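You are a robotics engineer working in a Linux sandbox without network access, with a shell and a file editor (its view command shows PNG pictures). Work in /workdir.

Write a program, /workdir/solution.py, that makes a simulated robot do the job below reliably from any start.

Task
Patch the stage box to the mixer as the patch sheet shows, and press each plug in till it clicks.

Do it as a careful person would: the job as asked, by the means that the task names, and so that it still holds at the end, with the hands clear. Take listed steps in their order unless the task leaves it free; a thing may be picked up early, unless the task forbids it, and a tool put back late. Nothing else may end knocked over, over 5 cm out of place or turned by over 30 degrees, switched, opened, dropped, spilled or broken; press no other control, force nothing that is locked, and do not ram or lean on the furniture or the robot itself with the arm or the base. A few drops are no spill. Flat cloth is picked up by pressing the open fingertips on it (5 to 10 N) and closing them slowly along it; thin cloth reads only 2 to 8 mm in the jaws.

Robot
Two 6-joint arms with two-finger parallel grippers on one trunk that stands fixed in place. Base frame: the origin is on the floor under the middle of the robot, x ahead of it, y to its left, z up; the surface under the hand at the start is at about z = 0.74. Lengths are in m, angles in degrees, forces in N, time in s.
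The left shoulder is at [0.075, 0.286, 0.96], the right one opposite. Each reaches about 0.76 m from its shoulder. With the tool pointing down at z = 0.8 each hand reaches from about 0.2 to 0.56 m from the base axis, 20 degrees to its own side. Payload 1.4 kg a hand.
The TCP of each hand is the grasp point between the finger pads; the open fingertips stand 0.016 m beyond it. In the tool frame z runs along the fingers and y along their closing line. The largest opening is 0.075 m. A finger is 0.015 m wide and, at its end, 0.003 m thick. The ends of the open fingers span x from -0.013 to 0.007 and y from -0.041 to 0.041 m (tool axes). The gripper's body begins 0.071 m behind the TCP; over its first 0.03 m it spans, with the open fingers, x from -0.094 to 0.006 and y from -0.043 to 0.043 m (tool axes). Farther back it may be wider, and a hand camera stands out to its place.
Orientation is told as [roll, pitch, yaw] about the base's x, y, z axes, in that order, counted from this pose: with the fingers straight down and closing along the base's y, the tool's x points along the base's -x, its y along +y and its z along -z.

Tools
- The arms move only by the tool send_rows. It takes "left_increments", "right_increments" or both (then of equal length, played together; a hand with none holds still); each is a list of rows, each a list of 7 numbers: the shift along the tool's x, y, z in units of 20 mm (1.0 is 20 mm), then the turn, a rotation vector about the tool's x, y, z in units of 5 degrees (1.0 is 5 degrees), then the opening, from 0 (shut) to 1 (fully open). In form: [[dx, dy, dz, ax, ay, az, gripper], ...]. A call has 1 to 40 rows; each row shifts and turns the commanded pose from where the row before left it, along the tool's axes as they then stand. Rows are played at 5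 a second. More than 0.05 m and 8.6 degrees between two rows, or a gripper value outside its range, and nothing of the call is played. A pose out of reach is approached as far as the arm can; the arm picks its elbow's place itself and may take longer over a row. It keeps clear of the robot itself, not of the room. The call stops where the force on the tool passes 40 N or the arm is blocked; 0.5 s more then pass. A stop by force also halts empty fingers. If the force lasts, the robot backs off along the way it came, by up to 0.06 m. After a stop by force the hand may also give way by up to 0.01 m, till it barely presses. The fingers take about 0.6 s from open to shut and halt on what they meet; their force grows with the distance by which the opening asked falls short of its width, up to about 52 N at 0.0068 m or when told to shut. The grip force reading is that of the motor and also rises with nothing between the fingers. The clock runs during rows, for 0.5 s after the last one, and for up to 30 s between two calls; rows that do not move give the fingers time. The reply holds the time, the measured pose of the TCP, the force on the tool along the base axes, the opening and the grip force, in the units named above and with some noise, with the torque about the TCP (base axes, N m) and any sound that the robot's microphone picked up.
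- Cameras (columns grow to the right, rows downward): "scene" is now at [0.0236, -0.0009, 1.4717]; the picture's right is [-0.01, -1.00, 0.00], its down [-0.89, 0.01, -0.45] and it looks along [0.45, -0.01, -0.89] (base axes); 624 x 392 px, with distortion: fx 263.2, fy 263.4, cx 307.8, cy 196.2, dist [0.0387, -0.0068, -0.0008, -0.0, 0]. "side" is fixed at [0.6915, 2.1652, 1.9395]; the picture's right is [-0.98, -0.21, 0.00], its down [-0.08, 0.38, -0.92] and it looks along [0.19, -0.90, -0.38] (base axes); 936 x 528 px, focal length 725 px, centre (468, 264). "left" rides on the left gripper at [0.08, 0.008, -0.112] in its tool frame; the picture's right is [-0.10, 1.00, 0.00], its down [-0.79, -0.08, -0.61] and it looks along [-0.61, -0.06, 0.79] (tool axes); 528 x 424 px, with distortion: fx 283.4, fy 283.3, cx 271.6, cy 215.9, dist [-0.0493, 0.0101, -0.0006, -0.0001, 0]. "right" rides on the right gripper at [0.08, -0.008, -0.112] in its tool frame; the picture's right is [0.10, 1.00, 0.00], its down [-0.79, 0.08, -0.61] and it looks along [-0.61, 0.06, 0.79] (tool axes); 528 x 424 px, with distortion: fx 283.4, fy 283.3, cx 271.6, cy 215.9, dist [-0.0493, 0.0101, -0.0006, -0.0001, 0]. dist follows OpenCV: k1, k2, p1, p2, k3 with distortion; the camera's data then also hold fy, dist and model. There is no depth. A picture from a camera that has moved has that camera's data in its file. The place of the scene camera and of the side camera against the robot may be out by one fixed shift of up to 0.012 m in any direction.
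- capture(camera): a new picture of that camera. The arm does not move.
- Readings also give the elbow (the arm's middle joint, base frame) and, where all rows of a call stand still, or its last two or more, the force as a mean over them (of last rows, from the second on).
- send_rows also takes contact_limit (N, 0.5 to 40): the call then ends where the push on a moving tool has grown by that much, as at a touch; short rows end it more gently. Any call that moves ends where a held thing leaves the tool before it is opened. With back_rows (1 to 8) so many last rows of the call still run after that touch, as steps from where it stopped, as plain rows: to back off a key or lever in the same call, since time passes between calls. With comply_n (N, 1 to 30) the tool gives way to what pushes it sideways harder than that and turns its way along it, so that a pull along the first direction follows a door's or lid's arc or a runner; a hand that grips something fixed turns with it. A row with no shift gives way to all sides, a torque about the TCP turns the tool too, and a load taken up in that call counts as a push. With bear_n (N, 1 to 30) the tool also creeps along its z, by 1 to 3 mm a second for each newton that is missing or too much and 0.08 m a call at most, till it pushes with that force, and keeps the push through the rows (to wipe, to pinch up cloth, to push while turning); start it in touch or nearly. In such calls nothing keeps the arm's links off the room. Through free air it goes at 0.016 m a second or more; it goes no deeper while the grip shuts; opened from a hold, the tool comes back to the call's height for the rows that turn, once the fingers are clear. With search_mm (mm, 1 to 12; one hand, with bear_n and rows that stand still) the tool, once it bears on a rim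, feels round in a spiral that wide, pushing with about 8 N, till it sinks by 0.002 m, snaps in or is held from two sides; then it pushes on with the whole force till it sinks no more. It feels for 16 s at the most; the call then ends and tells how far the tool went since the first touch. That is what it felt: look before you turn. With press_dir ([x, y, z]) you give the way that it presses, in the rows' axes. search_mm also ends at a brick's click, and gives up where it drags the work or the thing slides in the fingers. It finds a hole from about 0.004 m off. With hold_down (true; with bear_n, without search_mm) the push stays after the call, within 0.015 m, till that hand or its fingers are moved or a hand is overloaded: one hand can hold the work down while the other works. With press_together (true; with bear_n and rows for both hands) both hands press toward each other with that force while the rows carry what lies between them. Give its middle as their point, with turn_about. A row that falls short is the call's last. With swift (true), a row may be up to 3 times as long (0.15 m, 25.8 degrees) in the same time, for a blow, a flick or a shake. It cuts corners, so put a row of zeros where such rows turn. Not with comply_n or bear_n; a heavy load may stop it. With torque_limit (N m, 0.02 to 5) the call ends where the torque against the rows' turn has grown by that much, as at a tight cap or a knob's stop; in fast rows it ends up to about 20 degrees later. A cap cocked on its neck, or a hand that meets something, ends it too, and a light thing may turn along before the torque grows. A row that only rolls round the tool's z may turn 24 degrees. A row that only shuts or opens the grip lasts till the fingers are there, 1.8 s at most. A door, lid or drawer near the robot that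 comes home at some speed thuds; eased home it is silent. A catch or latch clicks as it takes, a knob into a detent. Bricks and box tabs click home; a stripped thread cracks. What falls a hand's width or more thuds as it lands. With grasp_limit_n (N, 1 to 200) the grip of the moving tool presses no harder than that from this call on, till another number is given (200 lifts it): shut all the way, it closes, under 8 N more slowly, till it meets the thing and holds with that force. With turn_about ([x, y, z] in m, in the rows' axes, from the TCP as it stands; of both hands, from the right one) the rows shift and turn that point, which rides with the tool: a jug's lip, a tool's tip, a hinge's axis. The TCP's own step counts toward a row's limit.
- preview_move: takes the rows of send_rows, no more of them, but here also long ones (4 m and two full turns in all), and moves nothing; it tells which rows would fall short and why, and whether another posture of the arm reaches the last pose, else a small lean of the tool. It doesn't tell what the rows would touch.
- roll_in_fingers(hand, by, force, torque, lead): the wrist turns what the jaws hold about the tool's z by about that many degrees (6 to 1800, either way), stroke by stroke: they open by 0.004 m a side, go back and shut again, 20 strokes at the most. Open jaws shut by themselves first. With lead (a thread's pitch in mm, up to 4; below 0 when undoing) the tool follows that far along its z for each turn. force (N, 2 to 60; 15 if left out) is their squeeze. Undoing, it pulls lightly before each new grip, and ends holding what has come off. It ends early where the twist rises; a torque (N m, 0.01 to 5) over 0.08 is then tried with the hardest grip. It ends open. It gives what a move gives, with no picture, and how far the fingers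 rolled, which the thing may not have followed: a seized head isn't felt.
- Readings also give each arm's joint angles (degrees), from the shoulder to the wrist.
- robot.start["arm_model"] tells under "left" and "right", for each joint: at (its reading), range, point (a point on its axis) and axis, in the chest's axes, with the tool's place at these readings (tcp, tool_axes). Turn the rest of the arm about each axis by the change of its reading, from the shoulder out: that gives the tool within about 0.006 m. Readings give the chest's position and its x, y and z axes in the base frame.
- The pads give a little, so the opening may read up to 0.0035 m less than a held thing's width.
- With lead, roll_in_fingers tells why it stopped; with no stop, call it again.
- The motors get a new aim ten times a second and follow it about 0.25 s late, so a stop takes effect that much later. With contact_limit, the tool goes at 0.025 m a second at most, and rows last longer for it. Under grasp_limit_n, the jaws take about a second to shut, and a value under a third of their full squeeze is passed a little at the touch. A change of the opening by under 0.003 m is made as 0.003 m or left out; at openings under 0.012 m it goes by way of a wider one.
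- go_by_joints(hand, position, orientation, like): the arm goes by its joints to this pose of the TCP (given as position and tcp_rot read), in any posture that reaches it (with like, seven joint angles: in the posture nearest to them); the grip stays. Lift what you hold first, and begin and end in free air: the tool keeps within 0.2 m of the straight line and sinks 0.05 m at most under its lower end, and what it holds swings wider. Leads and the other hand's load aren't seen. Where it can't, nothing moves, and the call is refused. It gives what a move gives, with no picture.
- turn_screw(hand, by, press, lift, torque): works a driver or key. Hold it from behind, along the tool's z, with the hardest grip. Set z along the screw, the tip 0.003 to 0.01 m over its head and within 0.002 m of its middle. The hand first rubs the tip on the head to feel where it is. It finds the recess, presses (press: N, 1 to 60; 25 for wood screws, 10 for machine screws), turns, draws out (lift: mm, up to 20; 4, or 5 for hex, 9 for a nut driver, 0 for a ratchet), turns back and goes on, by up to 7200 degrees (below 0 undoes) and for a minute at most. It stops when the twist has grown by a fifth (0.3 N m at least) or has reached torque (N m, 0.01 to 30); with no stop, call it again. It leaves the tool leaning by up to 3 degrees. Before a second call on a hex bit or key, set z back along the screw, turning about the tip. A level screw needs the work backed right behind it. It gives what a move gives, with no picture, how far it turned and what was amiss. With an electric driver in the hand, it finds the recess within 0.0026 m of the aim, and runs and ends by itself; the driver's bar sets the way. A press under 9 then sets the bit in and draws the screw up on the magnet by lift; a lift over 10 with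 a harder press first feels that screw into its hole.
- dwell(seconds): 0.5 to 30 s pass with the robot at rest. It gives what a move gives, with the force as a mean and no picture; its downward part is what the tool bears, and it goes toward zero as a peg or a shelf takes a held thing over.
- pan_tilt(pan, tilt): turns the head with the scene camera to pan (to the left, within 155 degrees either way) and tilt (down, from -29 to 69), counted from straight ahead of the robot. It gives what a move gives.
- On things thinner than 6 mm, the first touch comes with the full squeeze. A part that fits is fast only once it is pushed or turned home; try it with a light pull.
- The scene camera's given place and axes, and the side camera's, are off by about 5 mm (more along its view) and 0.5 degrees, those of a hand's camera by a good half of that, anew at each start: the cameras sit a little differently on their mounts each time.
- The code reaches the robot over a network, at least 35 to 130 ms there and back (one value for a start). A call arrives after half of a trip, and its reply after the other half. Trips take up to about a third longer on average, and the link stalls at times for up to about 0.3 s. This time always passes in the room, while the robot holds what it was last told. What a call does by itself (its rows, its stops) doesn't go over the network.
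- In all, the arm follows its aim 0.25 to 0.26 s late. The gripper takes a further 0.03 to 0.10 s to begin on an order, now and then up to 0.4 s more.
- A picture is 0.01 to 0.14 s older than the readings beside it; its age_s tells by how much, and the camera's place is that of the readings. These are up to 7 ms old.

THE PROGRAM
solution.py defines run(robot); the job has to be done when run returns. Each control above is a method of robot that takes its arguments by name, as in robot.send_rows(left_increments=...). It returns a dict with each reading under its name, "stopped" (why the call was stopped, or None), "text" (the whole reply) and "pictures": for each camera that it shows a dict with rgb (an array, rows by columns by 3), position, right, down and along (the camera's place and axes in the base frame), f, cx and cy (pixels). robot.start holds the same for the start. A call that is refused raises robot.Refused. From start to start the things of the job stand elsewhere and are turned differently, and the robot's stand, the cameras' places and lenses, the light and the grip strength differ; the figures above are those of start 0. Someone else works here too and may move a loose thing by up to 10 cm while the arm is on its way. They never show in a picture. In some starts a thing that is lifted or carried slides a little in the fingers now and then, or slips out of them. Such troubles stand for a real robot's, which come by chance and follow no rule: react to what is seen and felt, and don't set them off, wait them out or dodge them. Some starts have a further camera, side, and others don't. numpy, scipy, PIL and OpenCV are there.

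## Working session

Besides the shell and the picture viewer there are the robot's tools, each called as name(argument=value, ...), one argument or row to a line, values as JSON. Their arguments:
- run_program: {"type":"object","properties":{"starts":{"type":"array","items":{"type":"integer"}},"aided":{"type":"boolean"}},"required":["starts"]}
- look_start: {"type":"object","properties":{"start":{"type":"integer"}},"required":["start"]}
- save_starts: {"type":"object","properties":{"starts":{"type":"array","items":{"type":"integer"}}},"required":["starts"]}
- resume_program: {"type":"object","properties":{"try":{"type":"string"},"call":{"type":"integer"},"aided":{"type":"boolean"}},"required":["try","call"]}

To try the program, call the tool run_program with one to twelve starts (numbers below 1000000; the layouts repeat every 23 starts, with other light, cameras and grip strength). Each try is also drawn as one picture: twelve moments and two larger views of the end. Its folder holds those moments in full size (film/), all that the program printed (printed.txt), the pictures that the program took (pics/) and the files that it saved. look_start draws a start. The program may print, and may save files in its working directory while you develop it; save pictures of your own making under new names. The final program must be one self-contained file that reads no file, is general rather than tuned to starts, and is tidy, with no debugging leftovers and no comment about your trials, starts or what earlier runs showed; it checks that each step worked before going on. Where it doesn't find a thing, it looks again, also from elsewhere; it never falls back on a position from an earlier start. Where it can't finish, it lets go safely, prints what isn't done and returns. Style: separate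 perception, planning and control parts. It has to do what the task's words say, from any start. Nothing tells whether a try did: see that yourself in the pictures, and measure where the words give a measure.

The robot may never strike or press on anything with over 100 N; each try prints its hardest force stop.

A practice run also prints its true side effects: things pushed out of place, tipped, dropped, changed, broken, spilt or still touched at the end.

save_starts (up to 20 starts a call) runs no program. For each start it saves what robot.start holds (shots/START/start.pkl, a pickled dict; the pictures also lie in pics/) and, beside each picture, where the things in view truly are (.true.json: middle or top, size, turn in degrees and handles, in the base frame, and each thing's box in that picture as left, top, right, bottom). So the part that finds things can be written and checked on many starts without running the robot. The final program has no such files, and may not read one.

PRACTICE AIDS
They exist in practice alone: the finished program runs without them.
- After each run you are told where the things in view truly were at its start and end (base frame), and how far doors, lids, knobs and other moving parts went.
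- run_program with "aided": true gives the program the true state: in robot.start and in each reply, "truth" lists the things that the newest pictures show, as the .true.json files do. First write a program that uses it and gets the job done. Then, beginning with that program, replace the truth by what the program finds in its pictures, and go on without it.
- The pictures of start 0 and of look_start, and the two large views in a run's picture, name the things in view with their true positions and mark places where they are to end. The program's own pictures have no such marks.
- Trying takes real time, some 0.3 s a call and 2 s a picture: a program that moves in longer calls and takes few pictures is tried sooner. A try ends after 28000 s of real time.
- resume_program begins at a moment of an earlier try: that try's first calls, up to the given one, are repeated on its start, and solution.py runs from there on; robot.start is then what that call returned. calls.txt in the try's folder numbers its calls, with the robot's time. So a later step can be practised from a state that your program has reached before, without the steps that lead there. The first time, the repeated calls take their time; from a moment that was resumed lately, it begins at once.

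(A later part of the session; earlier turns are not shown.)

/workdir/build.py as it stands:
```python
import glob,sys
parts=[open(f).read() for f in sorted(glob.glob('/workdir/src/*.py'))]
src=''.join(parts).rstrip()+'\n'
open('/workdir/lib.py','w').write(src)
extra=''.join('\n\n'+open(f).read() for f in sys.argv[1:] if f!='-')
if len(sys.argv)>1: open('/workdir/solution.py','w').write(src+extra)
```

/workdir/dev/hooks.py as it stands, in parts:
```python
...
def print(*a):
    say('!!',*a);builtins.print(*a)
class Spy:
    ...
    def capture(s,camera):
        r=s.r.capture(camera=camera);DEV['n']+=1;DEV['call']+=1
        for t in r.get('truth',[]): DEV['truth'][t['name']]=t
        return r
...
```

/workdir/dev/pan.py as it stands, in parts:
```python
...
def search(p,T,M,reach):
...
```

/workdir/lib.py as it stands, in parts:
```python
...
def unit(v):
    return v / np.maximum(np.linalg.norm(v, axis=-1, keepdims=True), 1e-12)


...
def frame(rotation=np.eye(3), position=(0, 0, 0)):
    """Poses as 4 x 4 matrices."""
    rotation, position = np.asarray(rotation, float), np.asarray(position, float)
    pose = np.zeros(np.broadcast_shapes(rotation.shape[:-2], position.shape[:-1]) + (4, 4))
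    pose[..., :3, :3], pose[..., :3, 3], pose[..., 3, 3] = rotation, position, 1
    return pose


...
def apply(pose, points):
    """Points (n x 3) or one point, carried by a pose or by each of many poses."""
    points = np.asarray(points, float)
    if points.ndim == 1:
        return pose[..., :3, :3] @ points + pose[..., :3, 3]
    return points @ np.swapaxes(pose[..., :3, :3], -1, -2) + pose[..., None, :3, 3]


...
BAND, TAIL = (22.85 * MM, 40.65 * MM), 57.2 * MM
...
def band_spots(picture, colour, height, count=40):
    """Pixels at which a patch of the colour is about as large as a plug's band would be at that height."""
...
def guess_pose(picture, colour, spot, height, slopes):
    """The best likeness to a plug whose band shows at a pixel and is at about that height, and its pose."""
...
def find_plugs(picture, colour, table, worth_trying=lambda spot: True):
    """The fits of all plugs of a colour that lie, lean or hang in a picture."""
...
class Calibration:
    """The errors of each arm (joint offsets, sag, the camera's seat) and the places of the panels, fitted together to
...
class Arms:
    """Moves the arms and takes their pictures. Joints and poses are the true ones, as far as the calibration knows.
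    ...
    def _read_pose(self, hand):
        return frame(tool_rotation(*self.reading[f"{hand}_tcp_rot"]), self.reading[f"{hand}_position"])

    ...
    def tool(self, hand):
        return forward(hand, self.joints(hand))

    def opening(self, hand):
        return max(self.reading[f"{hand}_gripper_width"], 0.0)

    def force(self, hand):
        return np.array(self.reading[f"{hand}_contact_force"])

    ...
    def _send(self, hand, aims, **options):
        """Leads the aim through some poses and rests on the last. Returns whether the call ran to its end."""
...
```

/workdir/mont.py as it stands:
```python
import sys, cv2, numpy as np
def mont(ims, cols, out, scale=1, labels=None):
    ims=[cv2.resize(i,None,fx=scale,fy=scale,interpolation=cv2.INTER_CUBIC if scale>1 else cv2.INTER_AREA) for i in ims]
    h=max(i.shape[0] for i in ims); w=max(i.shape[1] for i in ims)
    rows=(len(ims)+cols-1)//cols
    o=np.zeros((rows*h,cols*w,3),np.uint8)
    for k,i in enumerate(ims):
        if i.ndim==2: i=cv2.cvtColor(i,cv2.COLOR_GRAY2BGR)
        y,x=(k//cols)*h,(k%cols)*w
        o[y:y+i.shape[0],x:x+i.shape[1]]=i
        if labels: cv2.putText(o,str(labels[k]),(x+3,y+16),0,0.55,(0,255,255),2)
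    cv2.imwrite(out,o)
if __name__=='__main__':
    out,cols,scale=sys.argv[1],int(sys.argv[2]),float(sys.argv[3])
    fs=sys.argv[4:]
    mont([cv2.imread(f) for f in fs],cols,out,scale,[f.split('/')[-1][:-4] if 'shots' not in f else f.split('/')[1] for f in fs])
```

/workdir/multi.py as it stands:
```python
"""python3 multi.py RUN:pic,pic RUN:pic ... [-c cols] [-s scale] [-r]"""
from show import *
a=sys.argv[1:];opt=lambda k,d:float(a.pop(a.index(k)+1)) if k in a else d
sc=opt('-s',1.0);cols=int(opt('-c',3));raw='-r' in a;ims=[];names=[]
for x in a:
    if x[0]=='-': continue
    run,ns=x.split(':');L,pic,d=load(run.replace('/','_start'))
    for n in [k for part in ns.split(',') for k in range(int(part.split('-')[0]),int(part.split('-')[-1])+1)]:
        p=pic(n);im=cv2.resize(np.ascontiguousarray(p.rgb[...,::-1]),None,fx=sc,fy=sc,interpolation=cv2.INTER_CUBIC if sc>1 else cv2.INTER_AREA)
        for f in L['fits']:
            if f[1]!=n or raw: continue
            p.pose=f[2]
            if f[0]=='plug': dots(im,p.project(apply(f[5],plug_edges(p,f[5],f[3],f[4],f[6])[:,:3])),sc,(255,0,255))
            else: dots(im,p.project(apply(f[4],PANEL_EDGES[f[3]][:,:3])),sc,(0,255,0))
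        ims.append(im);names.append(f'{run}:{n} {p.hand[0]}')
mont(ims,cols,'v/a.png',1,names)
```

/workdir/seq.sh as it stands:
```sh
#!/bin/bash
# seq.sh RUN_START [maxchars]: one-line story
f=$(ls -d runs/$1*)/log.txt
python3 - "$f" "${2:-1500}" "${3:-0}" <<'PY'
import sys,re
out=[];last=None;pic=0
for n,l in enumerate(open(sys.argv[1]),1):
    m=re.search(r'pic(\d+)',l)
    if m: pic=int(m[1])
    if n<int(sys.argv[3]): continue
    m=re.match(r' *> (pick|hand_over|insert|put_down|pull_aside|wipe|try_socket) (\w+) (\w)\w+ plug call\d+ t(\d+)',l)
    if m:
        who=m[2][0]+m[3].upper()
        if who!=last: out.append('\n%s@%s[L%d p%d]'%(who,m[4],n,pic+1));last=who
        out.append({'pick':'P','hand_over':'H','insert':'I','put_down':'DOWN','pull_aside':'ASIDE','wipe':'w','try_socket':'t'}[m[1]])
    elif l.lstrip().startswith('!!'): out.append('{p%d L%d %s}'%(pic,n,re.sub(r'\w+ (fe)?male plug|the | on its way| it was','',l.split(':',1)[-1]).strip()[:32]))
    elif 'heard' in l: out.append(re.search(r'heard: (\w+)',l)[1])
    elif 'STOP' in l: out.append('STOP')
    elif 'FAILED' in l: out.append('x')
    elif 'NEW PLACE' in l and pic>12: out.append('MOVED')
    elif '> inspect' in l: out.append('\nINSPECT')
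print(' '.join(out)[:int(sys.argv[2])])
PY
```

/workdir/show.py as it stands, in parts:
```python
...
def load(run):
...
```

```bash
cd /workdir && cat > t45.py <<'EOF'
from show import *
import re
rows=[]
SOCK={'red':(0,2),'blue':(1,0),'yellow':(2,5),'green':(4,1),'orange':(5,4)}
for s in range(24,36):
    L,pic,d=load('020_start%d'%s)
    lines=open(d+'/log.txt').read().split('\n')
    fits=[f for f in L['fits'] if f[0]=='plug']
    i=0
    for i,l in enumerate(lines):
        m=re.match(r' *> hand_over (\w+) (\w+) plug call\d+ t(\d+)',l)
        if not m or int(m[3])>2500: continue
        col,kind=m[1],m[2]
        blk=[]
        for l2 in lines[i+1:]:
            if l2.startswith('>'): break
            blk.append(l2)
        st=[k for k,x in enumerate(blk) if 'settle' in x]
        if len(st)<2: continue
        n=int(re.search(r'pic(\d+)',[x for x in blk[:st[-1]] if ' fit ' in x][-1])[1])
        miss=any('missed' in x for x in blk)
        P=[f for f in fits if f[1]==n][-1][5]
        oth=[f for f in fits if f[1]<n and f[3]==col and f[4]!=kind]
        if not oth: continue
        Q=oth[-1][5];tool=L['pics'][n]['grippers'][0][1]
        to=apply(Q,TAIL*Z)-apply(P,TAIL*Z);dist=np.linalg.norm(to)
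        t=P[:3,2];h=unit(unit(to)*min(dist/0.42,1)**2*2-Z)
        hp=unit(h-(h@t)*t)
        rows.append((miss,s,n,t[2],t@unit(to),t@h,dist,hp@tool[:3,1],hp@tool[:3,0],tool[2,1],tool[2,0]))
r=np.array(rows,float);np.set_printoptions(precision=2,suppress=True,linewidth=200)
print(len(r));print('miss s n tz t.to t.h dist hp.y hp.x y_z x_z');print(r[r[:,0]>0])
ok=r[r[:,0]==0]
for q in (5,25,50,75,95): print(q,np.percentile(ok[:,3:],q,axis=0), np.percentile(abs(ok[:,7]),q).round(2))
for lo,hi in ((-1,-.9),(-.9,-.8),(-.8,-.7),(-.7,-.5),(-.5,-.3),(-.3,0),(0,1)):
    for a,b in ((0,.4),(.4,.7),(.7,.9),(.9,1.01)):
        m=(r[:,5]>=lo)&(r[:,5]<hi)&(abs(r[:,7])>=a)&(abs(r[:,7])<b);print('%d/%d'%(r[m,0].sum(),m.sum()),end='\t')
    print(lo,hi)
EOF
python3 build.py && python3 t45.py
```

```text
167
miss s n tz t.to t.h dist hp.y hp.x y_z x_z
[[  1.    25.   207.     0.82  -0.54  -0.76   0.2   -0.61   0.67   0.23  -0.88]
 [  1.    29.   152.     0.85  -0.95  -0.91   0.25  -0.44   0.77   0.12  -0.88]
 [  1.    29.   155.     0.85  -0.97  -0.92   0.26  -0.48   0.75   0.17  -0.87]
 [  1.    29.   158.     0.86  -0.99  -0.94   0.27  -0.22   0.83   0.08  -0.88]
 [  1.    33.   137.     0.59  -0.51  -0.59   0.21   0.25   0.81  -0.41  -0.9 ]
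 [  1.    34.    87.     0.05   0.51   0.15   0.22  -0.74  -0.57   0.77   0.51]
 [  1.    34.   137.     0.87  -0.96  -0.95   0.27  -0.62   0.68   0.11  -0.86]
 [  1.    35.    74.     0.73  -0.82  -0.78   0.2   -0.7    0.5    0.58  -0.77]
 [  1.    35.    77.     0.68  -0.89  -0.75   0.18  -0.86   0.35   0.67  -0.7 ]
 [  1.    35.    80.     0.71  -0.69  -0.73   0.18  -0.4    0.78   0.42  -0.85]]
5 [-0.32 -0.85 -0.78  0.15 -0.98 -0.68 -0.98 -0.91] 0.13
25 [-0.04 -0.58 -0.57  0.2  -0.77 -0.52 -0.72 -0.43] 0.56
50 [ 0.29 -0.21 -0.35  0.24 -0.26 -0.28  0.15 -0.01] 0.75
75 [0.58 0.3  0.11 0.27 0.7  0.28 0.7  0.46] 0.9
95 [0.8  0.64 0.45 0.36 0.96 0.74 0.89 0.79] 0.99
1/1	3/3	0/1	0/0	-1 -0.9
0/2	0/1	0/1	0/0	-0.9 -0.8
0/0	2/9	2/7	0/1	-0.8 -0.7
1/9	0/11	0/7	0/5	-0.7 -0.5
0/4	0/8	0/14	0/9	-0.5 -0.3
0/4	0/3	0/7	0/8	-0.3 0
0/9	0/8	1/20	0/15	0 1
```

```bash
cd /workdir && sed -n 100,116p runs/020_start28/log.txt | cut -c1-150; sed -n 101,146p runs/020_start25/log.txt | grep -i 'blue' | cut -c1-150; ./seq.sh 020_start29 500; python3 multi.py 020/28:34,35 020/25:35,36 020/29:21,23 -r -s 0.9 -c 3
```

```text
> pick blue male plug call114 t218 cpu49
 > locate blue male plug call114 t218 cpu49
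   found orange male fr0.63 s1.00 n69 sc3.9 st1 [358.5  88.7 746.2] [ 0.2 -1.   0.1]
  scan pic34 om[363  67 749]
  pic34 mixer share 1.00 n70/70 [-3.1 -1.4 -0.8 -0.2  0.1 -0.5]
  pic34 stage box share 1.00 n59/59 [-4.1 -0.7 -0.3  0.3  0.3 -0.1]
  scan pic35 
  scan pic36 
  scan pic37 
  scan pic38 
  scan pic39 
  scan pic40 
  scan pic41 
  scan pic42 
  scan pic43 
  scan pic44 
!! blue male plug: the blue male plug is nowhere to be seen
> pick blue male plug call97 t197 cpu51
 > locate blue male plug call97 t197 cpu51
   found blue male fr0.62 s0.89 n47 sc3.5 st0 [309.3 161.4 746.9] [ 1.  -0.1  0. ]
   found blue male fr0.58 s0.85 n43 sc3.6 st0 [312.1 159.8 745.4] [ 1.  -0.1  0. ]
 pic35 left fit blue male share 0.62 n44 sc3.4 fr0.69 st1 [  5.    1.   -3.   -2.3  -0.6 112.6] 
 pic36 left fit blue male share 0.53 n45 sc3.5 fr0.67 st1 [ 0.1 -0.4 -1.3  0.   0.2 10.2] BAD
!! blue male plug: the blue male plug is no longer before the left hand
> recover blue male plug call110 t223 cpu60
> pick blue male plug call112 t227 cpu60
 > locate blue male plug call112 t227 cpu60
   found blue male fr0.61 s0.86 n44 sc3.6 st0 [310.6 160.3 747.1] [ 1.  -0.2  0. ]
 pic38 left fit blue male share 0.57 n38 sc3.5 fr0.68 st1 [  3.    1.   -1.6  -1.6  -0.8 118.1] BAD
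!! blue male plug: the blue male plug is no longer where it was
> recover blue male plug call118 t237 cpu63
> pick blue male plug call120 t240 cpu63
 > locate blue male plug call120 t240 cpu63
   found blue male fr0.50 s0.83 n42 sc3.6 st0 [310.3 162.8 750.1] [ 1.  -0.1  0. ]
 pic40 left fit blue male share 0.65 n49 sc3.1 fr0.69 st1 [ 1.2  2.7 -0.2 -1.9 -0.8 99.2] 
 pic41 left fit blue male share 0.61 n36 sc3.4 fr0.52 st1 [ -0.8  -1.2  -1.4  -0.7   1.6 -10.9] BAD
!! blue male plug: the blue male plug is no longer before the left hand
> recover blue male plug call128 t254 cpu68
> pick blue male plug call130 t257 cpu68
 > locate blue male plug call130 t257 cpu68

bF@87[L36 p15] P H {p21 L59 is no longer before right hand} H {p23 L66 right hand does not see} H {p25 L73 right hand does not see} DOWN 
bM@183[L76 p26] P H I t t w t w t snap 
bF@370[L263 p65] P H I t x t snap 
gF@476[L362 p87] P H H I t snap 
gM@577[L435 p105] P H H I t x t x w x x t x w x t snap 
oF@756[L636 p146] P H {p152 L659 right hand missed} H {p155 L669 right hand missed} H {p158 L679 right hand missed} DOWN x 
oM@878[L683 p159] P H H H pop x {p170 L722 right arm was held up} H x {p1
```

View /workdir/v/a.png

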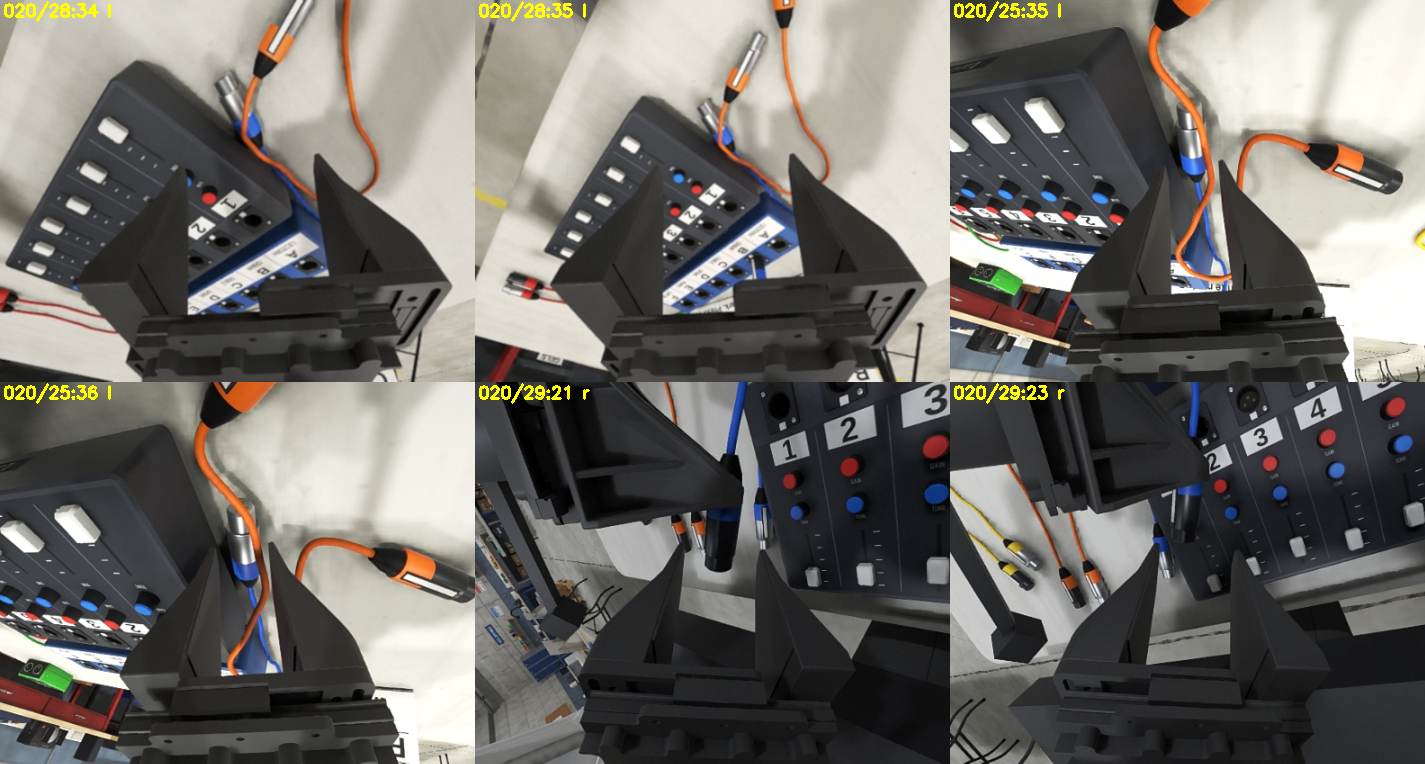

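```bash
cd /workdir && cat src/20_picture.py
```

```text
# ======================================================================================================================
# Perception: pictures and edge fitting
# ======================================================================================================================

GRAY = np.ones(3) / 3
HUES = {"red": (-20, 12), "orange": (12, 35), "yellow": (35, 75), "green": (85, 165), "blue": (195, 250)}
COLOUR_MIXES = {"red": (1.2, -0.8, -0.4), "orange": (1.1, -0.2, -0.9), "yellow": (0.6, 0.6, -1.2),
                "green": (-1, 2, -1), "blue": (-1.1, -0.5, 1.6)}


class Picture:
    """One camera picture. `pose` is the camera's, and `grippers` lists hand, tool pose and opening of each hand."""

    def __init__(self, data):
        self.rgb = np.asarray(data["rgb"])[..., :3]
        self.height, self.width = self.rgb.shape[:2]
        self.focal = np.array([data["f"], data.get("fy", data["f"])], float)
        self.centre = np.array([data["cx"], data["cy"]], float)
        self.distortion = np.array(data.get("dist", np.zeros(5)), float)
        u, _, v = np.linalg.svd(np.c_[data["right"], data["down"], data["along"]])
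        self.pose = frame(u @ v, data["position"])
        self.grippers = []
        light = (self.rgb.astype(np.float32) / 255) ** 2.2
        self.light = cv2.GaussianBlur(light / self._white(light), (0, 0), 0.6)
        self.tones = np.minimum(self.light, 1.2) ** 0.45
        self._shades = {}

    @staticmethod
    def _white(light):
        """The colour of white. Most of any view is grey or white, so the median hue of what is not burnt out tells it."""
        pixels = light[::4, ::4].reshape(-1, 3)
        top = pixels.max(1)
        usable = pixels[(top > 0.02) & (top < 0.93)]
        if len(usable) < 50:
            return np.ones(3, np.float32)
        cast = np.median(usable / usable.mean(1, keepdims=True), 0)
        return (cast * max(np.percentile(top / cast.max(), 90), 0.2)).astype(np.float32)

    def shade(self, colour):
        """An image of how far each pixel has a lead's colour, with its brightest and its darkest channel."""
        if colour not in self._shades:
            hue, saturation, value = cv2.split(cv2.cvtColor(self.tones, cv2.COLOR_RGB2HSV))
            low, high = HUES[colour]
            inside = ((hue - low) % 360 < high - low) * np.clip((saturation - 0.28) / 0.2, 0, 1)
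            self._shades[colour] = np.dstack([inside * np.clip((value - 0.1) / 0.08, 0, 1), value, self.tones.min(2)])
        return self._shades[colour]

    def shows(self, points, margin=1.0 * MM):
        """Which points are in view and not behind a gripper."""
        seen = self.inside(self.project(points), 3)
        for hand, tool, opening in self.grippers:
            back = inverse(tool)
            seen &= ~gripper_hides(hand, opening, apply(back, self.pose[:3, 3]), apply(back, points), margin)
        return seen

    def project(self, points):
        """Pixels of points of the base frame; far outside the picture for those not in front of the lens."""
        local = (points - self.pose[:3, 3]) @ self.pose[:3, :3]
        depth = np.maximum(local[..., 2], 1e-6)
        x, y = np.clip(local[..., 0] / depth, -2, 2), np.clip(local[..., 1] / depth, -2, 2)
        k1, k2, p1, p2, k3 = self.distortion
        r2 = x * x + y * y
        gain = 1 + r2 * (k1 + r2 * (k2 + r2 * k3))
        pixels = np.stack([x * gain + 2 * p1 * x * y + p2 * (r2 + 2 * x * x),
                           y * gain + p1 * (r2 + 2 * y * y) + 2 * p2 * x * y], -1) * self.focal + self.centre
        return np.where(((local[..., 2] > 0.01) & (r2 < 2.5))[..., None], pixels, -1000.0)

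    def rays(self, pixels):
        """Unit directions in the base frame through pixels (n x 2)."""
        matrix = np.array([[self.focal[0], 0, self.centre[0]], [0, self.focal[1], self.centre[1]], [0, 0, 1]])
        flat = cv2.undistortPoints(np.asarray(pixels, float).reshape(-1, 1, 2), matrix, self.distortion)[:, 0]
        return unit(np.c_[flat, np.ones(len(flat))]) @ self.pose[:3, :3].T

    def on_level(self, pixels, height):
        """Where the rays through pixels meet a level plane."""
        rays, eye = self.rays(pixels), self.pose[:3, 3]
        return eye + rays * ((height - eye[2]) / np.minimum(rays[:, 2], -1e-3))[:, None]

    def inside(self, pixels, margin=1):
        return ((pixels[..., 0] >= margin) & (pixels[..., 0] <= self.width - 1 - margin)
                & (pixels[..., 1] >= margin) & (pixels[..., 1] <= self.height - 1 - margin))

    def sample(self, pixels, image=None, method=cv2.INTER_LINEAR):
        image = self.light if image is None else image
        flat = pixels.reshape(-1, 2).astype(np.float32)
        width = min(len(flat), 4096)
        padded = np.resize(flat, (-(-len(flat) // width), width, 2))
        values = cv2.remap(image, padded, None, method).reshape((-1,) + image.shape[2:])
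        return values[:len(flat)].reshape(pixels.shape[:-1] + image.shape[2:])

    def flatten(self, pose, x_range, y_range, pitch, image=None):
        """The plane z = 0 of a pose as an image, x upward and y to the left, and the mask of what is in view."""
        x = np.arange(x_range[1], x_range[0], -pitch) - pitch / 2
        y = np.arange(y_range[1], y_range[0], -pitch) - pitch / 2
        pixels = self.project(pose[:3, 3] + x[:, None, None] * pose[:3, 0] + y[None, :, None] * pose[:3, 1])
        return self.sample(pixels, image), self.inside(pixels)


class Edges:
    """Points on the edges of a model: their tangent, the way to the brighter side, the colour mix in which that side
    is brighter, a weight, and whether either side may be the brighter one."""

    def __init__(self):
        self.parts = []

    def add(self, points, tangent, brighter, mix=GRAY, weight=1.0, either=False):
        points = np.atleast_2d(points)
        columns = [np.broadcast_to(np.asarray(c, float), points.shape) for c in (points, tangent, brighter, mix)]
        self.parts.append(np.hstack(columns + [np.broadcast_to([weight, either], (len(points), 2))]))

    def add_line(self, a, b, spacing, brighter, **more):
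        a, b = np.asarray(a, float), np.asarray(b, float)
        count = max(1, round(np.linalg.norm(b - a) / spacing))
        self.add(a + ((np.arange(count) + 0.5) / count)[:, None] * (b - a), unit(b - a), brighter, **more)

    def add_rectangle(self, middle, along, across, spacing, bright=True, **more):
        """A rectangle of half sides `along` and `across`, brighter or darker than its surroundings."""
        for out, side in ((along, across), (-along, across), (across, along), (-across, along)):
            short = side - 1.0 * MM * unit(side)
            self.add_line(middle + out - short, middle + out + short, spacing, unit(out) * (-1 if bright else 1), **more)

    def add_circle(self, middle, radius, count, bright=True, **more):
        out = ring(np.arange(count) * 2 * np.pi / count)
        self.add(middle + radius * out, np.cross(Z, out), -out if bright else out, **more)

    def table(self):
        return np.vstack(self.parts)


def ring(angles):
    return np.stack([np.cos(angles), np.sin(angles), np.zeros_like(angles)], -1)


def find_edges(picture, pose, edges, reach):
    """Looks for each model edge along its normal in the picture.

    Returns the normals, how far along them (in pixels) the edges were found, and weights (0: not found).
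    """
    points = apply(pose, edges[:, :3])
    pixels = picture.project(points)
    tangent = unit(picture.project(points + 1e-4 * edges[:, 3:6] @ pose[:3, :3].T) - pixels)
    normal = np.c_[tangent[:, 1], -tangent[:, 0]]
    brighter = picture.project(points + 1e-4 * edges[:, 6:9] @ pose[:3, :3].T) - pixels
    normal *= np.where((brighter * normal).sum(1) < 0, -1, 1)[:, None]
    offsets = np.arange(-reach - 1.5, reach + 1.51, 0.5)
    line = pixels[:, None] + offsets[:, None] * normal[:, None]
    light = sum(picture.sample(line + k * tangent[:, None], method=cv2.INTER_CUBIC) for k in (-0.7, 0.7)) / 2
    profile = (light * edges[:, None, 9:12]).sum(-1)
    slope, offsets = profile[:, 2:] - profile[:, :-2], offsets[1:-1]
    slope = np.where(edges[:, 13:14] > 0, np.abs(slope), slope)
    contrast = slope / np.sqrt(np.maximum(light.max(-1)[:, 1:-1], 0) + 0.02)
    peak = (slope[:, 1:-1] >= slope[:, :-2]) & (slope[:, 1:-1] > slope[:, 2:])
    merit = peak * np.minimum(contrast[:, 1:-1], 0.25) * np.exp(-(offsets[1:-1] / reach) ** 2)
    rows, best = np.arange(len(edges)), merit.argmax(1) + 1
    before, at, after = (slope[rows, best + k] for k in (-1, 0, 1))
    found = offsets[best] + 0.25 * (before - after) / np.minimum(before - 2 * at + after, -1e-9)
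    weight = np.clip((contrast[rows, best] - 0.02) / 0.08, 0, 1) * (merit.max(1) > 0)
    return normal, found, weight * edges[:, 12] * picture.inside(pixels, reach + 2)


class Fit:
    """A fitted pose, its information matrix (for a shift and a turn in its own axes), and how many of the model's
    edges in view were found."""

    def __init__(self, pose, information, count, expected):
        self.pose, self.information, self.count, self.expected = pose, information, count, expected
        self.share = count / max(expected, 1)
        self.merit = count - 0.6 * (expected - count)

    def covariance(self):
        return np.linalg.inv(self.information + np.diag([1.0] * 3 + [0.1] * 3))


def fit_pose(picture, model, pose, stiffness, reaches, prior=None):
    """Fits the pose of a model to its edges in a picture.

    `model(pose)` gives the edges to look for. The pose is drawn toward `prior` (else toward where it starts) with the
    information matrix `stiffness`. Bright areas spread a little in a picture, which is fitted too.
    """
    prior = pose if prior is None else prior
    usual_spread = spread = 0.1
    for reach in reaches:
        edges = model(pose)
        if len(edges) < 12:
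            return Fit(pose, np.zeros((6, 6)), 0.0, 0.0)
        normal, found, weight = find_edges(picture, pose, edges, reach)
        target = picture.project(apply(pose, edges[:, :3])) + found[:, None] * normal
        signed = 1.0 * (edges[:, 13] == 0)
        for _ in range(3):
            points = apply(pose, edges[:, :3])
            pixels = picture.project(points + 1e-5 * np.r_[np.zeros((1, 3)), pose[:3, :3].T][:, None])
            error = ((pixels[0] - target) * normal).sum(1) - spread * signed
            slope = ((pixels[1:] - pixels[0]) * normal).sum(2).T / 1e-5
            jacobian = np.c_[slope, np.cross(edges[:, :3], slope), -signed]
            trust = weight / (1 + (error / (0.15 + 0.15 * reach)) ** 2) / 0.4 ** 2
            data = jacobian.T @ (jacobian * trust[:, None]) + np.diag([0] * 6 + [0.15 ** -2])
            pull = jacobian.T @ (error * trust) + np.r_[stiffness @ step_between(prior, pose),
                                                        (spread - usual_spread) * 0.15 ** -2]
            step = -np.linalg.solve(data + np.pad(stiffness, (0, 1)), pull)
            pose, spread = pose @ step_pose(step[:6]), spread + step[6]
    matched = edges[(weight > 0.2 * edges[:, 12]) & (np.abs(error) < 0.9), 12].sum()
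    return Fit(pose, data[:6, :6] - np.outer(data[6, :6], data[6, :6]) / data[6, 6], matched, edges[:, 12].sum())


def springs(shifts, turns, about=np.eye(4)):
    """Information matrix of a pose known to within these shifts and turns along the axes of `about`, a frame given in
    the pose's own frame."""
    back = about[:3, :3].T
    carry = np.zeros((6, 6))
    carry[:3, :3] = carry[3:, 3:] = back
    carry[:3, 3:] = back @ np.cross(np.eye(3), about[:3, 3]).T
    spreads = np.r_[np.broadcast_to(shifts, 3), np.broadcast_to(turns, 3)]
    return carry.T @ np.diag(spreads ** -2.0) @ carry


def finger_edges():
    """The outline of the fully open fingers as the hand's own camera sees it."""
    edges = Edges()
    for side in (-1, 1):
        end, tip, kink, shoulder, back, root = (np.array([
            (7, 1, 14.5), (7, 2.5, 16), (7, 7.5, -12.3), (7, 21.8, -46.5), (-18.6, 0, -1), (-45, 1.8, -30.4)
        ]) * MM + FULL_OPENING / 2 * Y) * (1, side, 1)
        edges.add(end, Y, Z, weight=3)
        for a, b, outward in ((tip, kink, 1), (kink, shoulder, 1), (back, root, -1)):
            edges.add_line(a + 0.1 * (b - a), b - 0.1 * (b - a), 3 * MM, outward * side * Y)
    return edges.table()


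def fit_mount(hand, pictures):
    """Fits the camera's pose on its gripper to the open fingers, in the mean of some pictures."""
    mean = copy(pictures[0])
    mean.light, mean.pose = np.mean([picture.light for picture in pictures], 0), CAMERA_MOUNT[hand]
    edges, stiffness = finger_edges(), springs(5 * MM, 0.25 * DEG, mean.pose)
    starts = mean.pose @ frame(position=box_corners(*[(-4 * MM, 4 * MM)] * 3)) @ inverse(mean.pose)
    return max((fit_pose(mean, lambda _: edges, start, stiffness, (12, 8, 5, 3, 2, 2), np.eye(4)) for start in starts),
               key=lambda fit: fit.count)
```

```bash
cd /workdir && sed -n 50,74p runs/020_start29/log.txt | grep fit| cut -c1-150; cat > t46.py <<'EOF'
from show import *
import lib
np.set_printoptions(precision=2,suppress=True,linewidth=200)
_f=lib.fit_plug
def fp(*a,**k):
    f=_f(*a,**k);print('   fit s%.2f n%.0f/%.0f sc%.1f band%.2f'%(f.share,f.count,f.expected,f.score,f.band),f.pose[:3,3]*1000,f.pose[:3,2]);return f
lib.fit_plug=fp
L,pic,d=load('020_start28')
for n in (34,35):
    p=pic(n);sp=band_spots(p,'blue',0.765)
    print(n,[(s,round(float(guess_pose(p,'blue',s,0.75,[0])[0]),1)) for s in sp if abs(s[0]-275)<30 and s[1]<190])
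    find_plugs(p,'blue',0.74,lambda s:abs(s[0]-275)<30 and s[1]<190)
L,pic,d=load('020_start29');p=pic(21)
print(p.rgb[150:166:4,262:290:6].tolist());print(p.tones[154,262:290:6])
EOF
python3 t46.py; grep -c BAD runs/020_*/log.txt | tr '\n' ' '; for s in 24 25 26 27 28 30 31 32 33 34 35; do grep -h BAD runs/020_start$s/log.txt | sed "s/^ */$s /" | cut -c1-75 | head -4; done
```

```text
 pic18 left fit blue female share 0.92 n74 sc4.0 fr0.23 st1 [-2.2  0.3 -2.7  0.7 -0.1 -0.1] 
 pic19 left fit blue female share 0.95 n75 sc4.0 fr0.28 st1 [ 0.6 -0.3  0.4 -0.4 -0.2  0.3] 
 pic20 right fit blue female share 0.91 n31 sc2.1 fr0.24 st0 [-7.2 -0.7  1.9 -0.9  0.1 -1. ] 
 pic21 right fit blue female share 0.94 n28 sc1.6 fr0.12 st0 [ 0.6 -0.2  1.5 -0.1  0.4 -5.3] BAD
 pic22 left fit blue female share 0.95 n75 sc4.0 fr0.26 st1 [-0.3  0.1 -0.2 -0.   0.1  1.6] 
 pic23 right fit blue female share 0.50 n8 sc1.0 fr0.36 st0 [-12.3  10.2   2.8  -0.9  -1.    5.1] BAD
 pic24 left fit blue female share 0.93 n73 sc3.7 fr0.27 st1 [-0.2 -0.1 -0.1 -0.1 -0.1 -0.4] 
 pic25 right fit blue female share 0.92 n21 sc1.7 fr0.20 st0 [-7.5  2.9  2.5 -1.7  1.2  1.1] BAD
34 [((281, 141), 2.5)]
   fit s0.00 n0/0 sc2.5 band0.74 [397.99  33.43 749.34] [-0. -1.  0.]
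   fit s0.00 n0/0 sc2.7 band0.58 [368.46  29.8  769.83] [ 0.38 -0.66  0.64]
35 [((280, 152), 2.5)]
   fit s0.00 n0/0 sc2.5 band0.80 [407.27  33.69 749.42] [-0.26 -0.97  0.  ]
   fit s0.00 n0/0 sc2.5 band0.57 [376.03  36.11 769.71] [ 0.2  -0.74  0.64]
[[[24, 33, 59], [19, 29, 57], [6, 21, 52], [14, 33, 71], [11, 26, 57]], [[21, 22, 23], [19, 22, 27], [9, 19, 40], [12, 26, 53], [11, 21, 41]], [[24, 25, 26], [24, 24, 28], [9, 10, 12], [9, 10, 13], [9, 10, 11]], [[27, 29, 31], [27, 28, 31], [8, 9, 11], [8, 9, 12], [10, 9, 11]]]
[[0.15 0.15 0.16]
 [0.14 0.16 0.21]
 [0.07 0.15 0.3 ]
 [0.09 0.18 0.37]
 [0.08 0.15 0.3 ]]
runs/020_start24/log.txt:27 runs/020_start25/log.txt:6 runs/020_start26/log.txt:5 runs/020_start27/log.txt:0 runs/020_start28/log.txt:1 runs/020_start29/log.txt:15 runs/020_start30/log.txt:6 runs/020_start31/log.txt:6 runs/020_start32/log.txt:15 runs/020_start33/log.txt:0 runs/020_start34/log.txt:16 runs/020_start35/log.txt:2 24 pic225 right fit yellow female share 0.62 n23 sc2.6 fr0.35 st0 [ 0.9 -0.
24 pic226 right fit yellow female share 0.29 n10 sc0.7 fr0.25 st0 [ 0.5 -0.
24 pic226 right fit yellow female share 0.34 n12 sc0.6 fr0.29 st0 [ 1.3 -1.
24 pic228 right fit yellow female share 0.44 n16 sc2.3 fr0.19 st0 [-0.5 -0.
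25 pic36 left fit blue male share 0.53 n45 sc3.5 fr0.67 st1 [ 0.1 -0.4 -1.3
25 pic38 left fit blue male share 0.57 n38 sc3.5 fr0.68 st1 [  3.    1.   -
25 pic41 left fit blue male share 0.61 n36 sc3.4 fr0.52 st1 [ -0.8  -1.2  -
25 pic187 left fit yellow female share 0.56 n37 sc2.7 fr0.27 st1 [-0.6 -0. 
26 pic130 right fit orange male share 0.58 n28 sc2.9 fr0.74 st1 [  0.8  -0.
26 pic227 left fit red female share 0.51 n20 sc2.9 fr0.26 st1 [  -1.     0.
26 pic227 left fit red female share 0.51 n20 sc2.9 fr0.26 st1 [  -1.     0.
26 pic229 left fit red female share 0.59 n22 sc3.0 fr0.26 st1 [  -1.2    0.
28 pic238 right fit green female share 0.58 n45 sc-0.1 fr0.66 st1 [-1.1  0.
30 pic83 left fit red female share 0.52 n35 sc2.6 fr0.33 st1 [-4.3  2.   4.
30 pic83 left fit red female share 0.61 n36 sc3.2 fr0.33 st1 [ 17.8  -7.1  
30 pic98 left fit red female share 0.60 n25 sc2.6 fr0.30 st0 [-3.4  1.3  0.
30 pic98 left fit red female share 0.62 n34 sc3.1 fr0.53 st1 [ 31.5 -11.6  
31 pic211 left fit red male share 0.71 n41 sc1.8 fr0.48 st1 [ 3.  -0.8  1.6
31 pic211 left fit red male share 0.71 n41 sc1.8 fr0.48 st1 [ 2.9 -0.8  1.8
31 pic246 right fit red male share 0.74 n54 sc1.6 fr0.28 st1 [-0.2 -0.  -0.
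31 pic247 right fit green female share 0.60 n30 sc2.9 fr0.48 st0 [ 1.1  1.3
32 pic80 right fit blue female share 0.54 n35 sc3.0 fr0.40 st1 [ 0.6  0.1  
32 pic80 right fit blue female share 0.53 n34 sc3.0 fr0.40 st1 [ 0.3 -0.1  
32 pic81 right fit blue female share 0.51 n33 sc2.9 fr0.40 st1 [ 0.1  0.   
32 pic81 right fit blue female share 0.52 n33 sc2.9 fr0.39 st1 [-0.1 -0.1  
34 pic93 right fit green male share 0.72 n36 sc1.5 fr0.43 st1 [ -0.3   1.  
34 pic93 right fit green male share 0.75 n40 sc1.3 fr0.42 st1 [  0.9  -2.2 
34 pic112 left fit red female share 0.57 n21 sc2.7 fr0.30 st0 [ 0.5 -0.2 -0
34 pic112 left fit red female share 0.57 n21 sc2.7 fr0.30 st0 [ 0.9 -0.4 -0
35 pic81 right fit green male share 0.61 n20 sc2.8 fr0.19 st1 [ 0.4 -0.9  0
35 pic82 left fit green male share 0.74 n34 sc1.0 fr0.81 st0 [-1.2 -0.5 -1.
```

```bash
cd /workdir && ./seq.sh 020_start27 900; ./seq.sh 020_start30 1200; python3 multi.py 020/27:1,6,14,15,48,49 -r -s 0.9 -c 3
```

```text
gF@100[L39 p17] P x H x {p20 L59 right arm was held up} H x {p20 L64 right arm was held up} H x {p20 L69 right arm was held up} DOWN x {p20 L73 right arm was held up} H x {p20 L78 right arm was held up} H x {p20 L83 right arm was held up} H x {p20 L88 right arm was held up} DOWN 
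bF@168[L91 p21] P H I t snap 
bM@245[L152 p35] P H I t snap 
gM@384[L214 p51] P H H x {p58 L243 left arm was held up} H x {p58 L248 left arm was held up} H H I x {p66 L272 left arm was held up} DOWN {p66 L275 no place to put plug down} I x {p66 L279 left arm was held up} I x {p66 L283 left arm was held up} I x {p66 L287 left arm was held up} DOWN {p66 L290 no place to put plug down} I x {p66 L294 left arm was held up} I x {p66 L298 left arm was held up} I x {p66 L302 left arm was held up} DOWN {p66 L305 no place to put plug down} DOWN {p66 L308 no place to put plug down} DOWN {p66 L311 no place to put plug down

bF@89[L39 p17] P H I t snap 
bM@169[L100 p31] P {p31 L107 no hand can take  where it lies} P {p32 L116 no hand can take  where it lies} P {p33 L125 no hand can take  where it lies} P {p36 L139 no hand can take  where it lies} P {p37 L148 no hand can take  where it lies} P {p40 L164 no hand can take  where it lies} 
gF@231[L166 p41] P H H I t snap 
gM@344[L239 p59] P H I t snap 
rF@431[L303 p73] P H I t t w t x {p101 L448 left hand did not get to its pla} I x {p104 L466 left hand cannot reach its place} I x {p105 L475 left arm refused a move: rows mu} DOWN x {p105 L479 left arm was held up} H H I t {p115 L512 left hand did not get to its pla} I {p117 L520 stage box is not where} I t t w x t w t snap 
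rM@846[L684 p146] P {p160 L700 is nowhere to be seen} P {p175 L718 is nowhere to be seen} P {p186 L735 is nowhere to be seen} P {p201 L753 is nowhere to be seen} P MOVED {p216 L772 is nowhere to be seen} P {p227 L789 is nowhere to be seen} 
oF@1156[L791 p228] P x {p230 L812 left arm was held up} x P x x x x pop pop x {p235 L841 left hand did not get to its pla} P DOWN x {p239 L862 left arm was held up} DOWN x {p239 L866 left arm was held up} DOWN x {p239 L870 left arm was held up} DOWN
```

View /workdir/v/a.png

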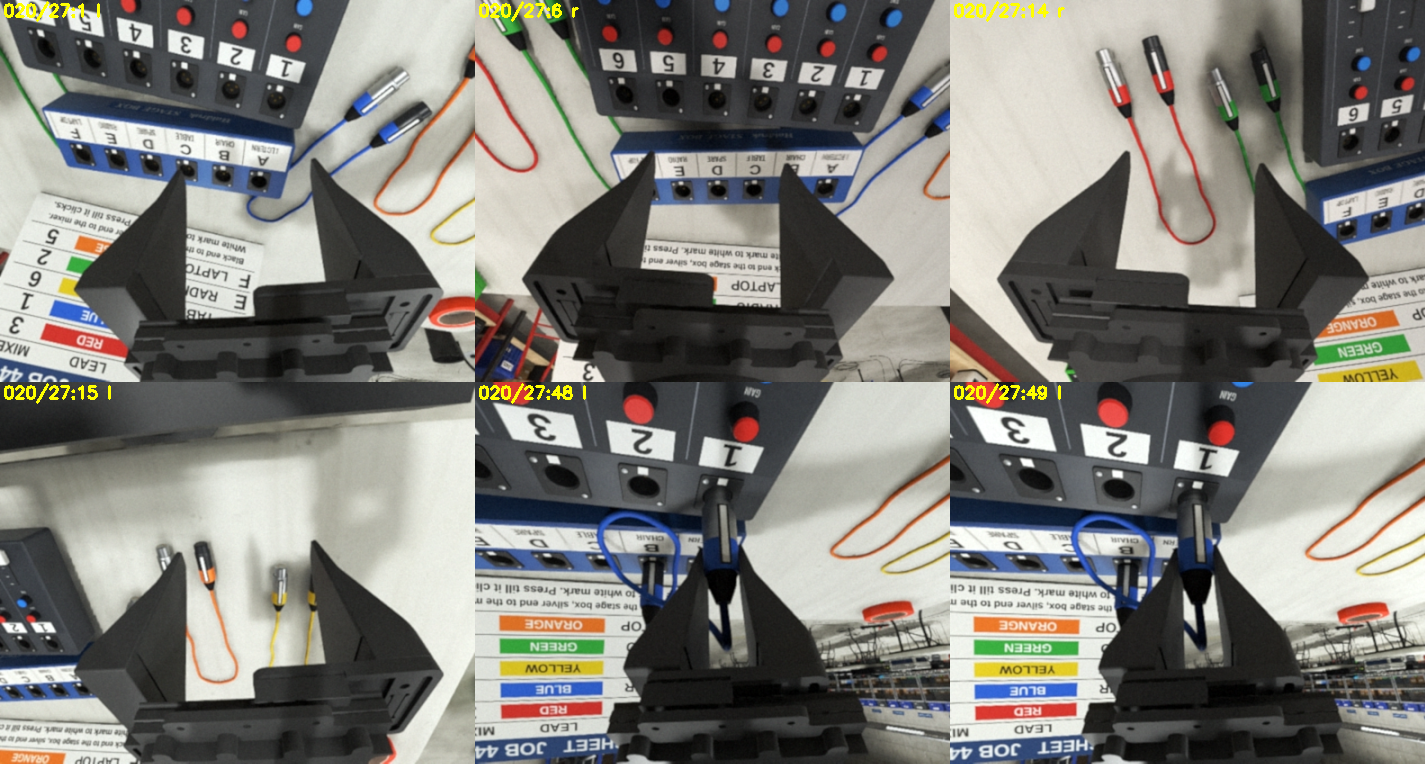

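```bash
cd /workdir && sed -n 39,90p runs/020_start27/log.txt | grep -v 'fit\|settle\|recover' | cut -c1-200 | head -24; sed -n 48,62p runs/020_start27/calls.txt | cut -c1-150; python3 - <<'EOF'
import json,glob
f=glob.glob('/workdir/shots/4/pics/*scene*.true.json')[0]
for t in json.load(open(f)): 
    t.pop('box',None);print(str(t)[:170])
EOF
python3 multi.py 020/27:2,7,8,9,17,21 -r -s 0.9 -c 3
```

```text
> pick green female plug call37 t100 cpu35
 > locate green female plug call37 t100 cpu35
   found red female fr0.34 s1.00 n82 sc4.0 st1 [ 256.5 -407.7  745.9] [1. 0. 0.]
   found red male fr0.80 s0.95 n61 sc3.9 st1 [ 257.9 -454.9  750.3] [ 1.  0. -0.]
   found green female fr0.23 s0.90 n82 sc3.9 st1 [ 292.  -300.8  745.8] [1.  0.2 0. ]
   found green male fr0.68 s0.92 n72 sc4.0 st1 [ 301.9 -349.9  747.3] [ 1.   0.2 -0. ]
  scan pic17 rm[ 280 -454  750] rf[ 278 -407  746] gm[ 323 -345  747] gf[ 314 -296  746]
  pic17 mixer share 1.00 n130/130 [-4.5 -0.  -0.5 -0.3  0.1  0.3]
  pic17 stage box share 0.99 n49/49 [-6.   0.1  0.3 -0.8  0.2 -0.4]
 picks ['3.9 right R36 b100 f14 o38', '4.0 right R36 b100 f1 o29']
 follow FAILED right miss [ 5.9 -9.7 43.3 -0.2 -0.3 -0.2] goal [ 327.5 -295.1  819.5] q [ -5.2  14.3 127.5  30.8  74.3 -19.2] now [ -5.2  21.9 130.6  19.9  74.  -19.3]
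 study_grasp right R35 b101 f14 w18.4
> hand_over green female plug call50 t129 cpu46
 next_hand_over N7 b-140 f-150 at [ 440. -215.  957.] gap 9
 follow FAILED right miss [  58.  -226.8    0.3   41.2    8.7  -45.6] goal [ 467.6 -237.4  953.4] q [-12.   25.7  99.3  34.2  34.1  30.9] now [ -5.3  21.5 130.8  20.6  74.  -19.4]
!! green female plug: the right arm was held up on its way
> hand_over green female plug call52 t134 cpu48
 next_hand_over N7 b-140 f60 at [ 489. -203.  943.] gap 6
 follow FAILED right miss [  33.7 -246.1  -35.4   31.9   22.8  -63.3] goal [ 505.7 -234.7  941. ] q [ -7.7  18.4 112.3   7.6  53.6  59.9] now [ -5.1  21.6 130.5  21.   73.9 -19.2]
!! green female plug: the right arm was held up on its way
> hand_over green female plug call54 t139 cpu49
 next_hand_over N6 b-120 f90 at [ 495. -194.  956.] gap 8
 follow FAILED right miss [ -25.1 -243.1   97.1    2.7   14.2  -81.7] goal [ 503.3 -228.6  957.8] q [ 0.8 23.3 85.7 49.4 79.5 71.5] now [ -5.7  21.6 130.7  20.8  73.8 -20. ]
!! green female plug: the right arm was held up on its way
48 127.9 s send_rows
49 129.3 s send_rows
50 129.5 s capture
51 132.8 s send_rows
52 134.2 s send_rows
53 137.2 s send_rows
54 138.7 s send_rows
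55 141.7 s send_rows
56 143.1 s send_rows
57 144.7 s send_rows
58 146.1 s send_rows
59 148.9 s send_rows
60 150.4 s send_rows
61 153.4 s send_rows
62 154.9 s send_rowsTraceback (most recent call last):
  File "<stdin>", line 4, in <module>
AttributeError: 'str' object has no attribute 'pop'
```

View /workdir/v/a.png

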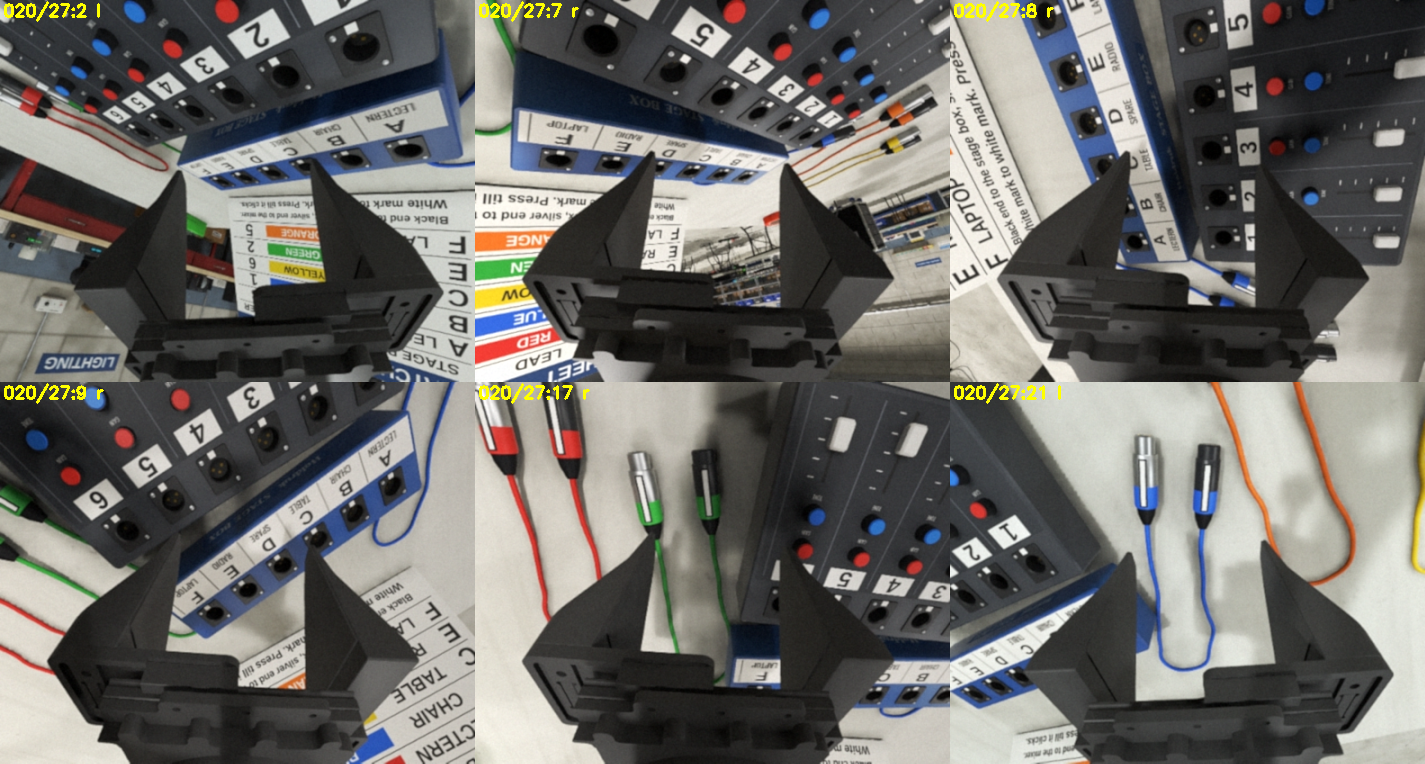

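```bash
cd /workdir && cat > dev/pull.py <<'EOF'
def run(robot):
    np.set_printoptions(precision=1,suppress=True)
    A=Arms(robot,Calibration());h='right';A.grips[h]=0
    p0=A._read_pose(h)
    def go(d):
        A._send(h,[frame(position=d)@p0])
        print((np.array(d)*1000).round(),((A._read_pose(h)-p0)[:3,3]*1000).round(),A.force(h),A.opening(h),A.reading['stopped'] or '',[l for l in A.reading['text'].split('\n') if l.startswith('heard')] or '')
    for k in range(1,9): go(WAY*0.015*k+0.01*Z)
    go(WAY*0.12+0.1*Z);robot.capture(camera=h)
WAY=unit(np.array([-0.5,-0.8,0.2]))
EOF
python3 build.py dev/pull.py; sed -n 44,49p runs/020_start27/calls.txt
```

```text
44 123.1 s send_rows
45 123.2 s capture
46 124.7 s send_rows
47 126.2 s send_rows
48 127.9 s send_rows
49 129.3 s send_rows
```

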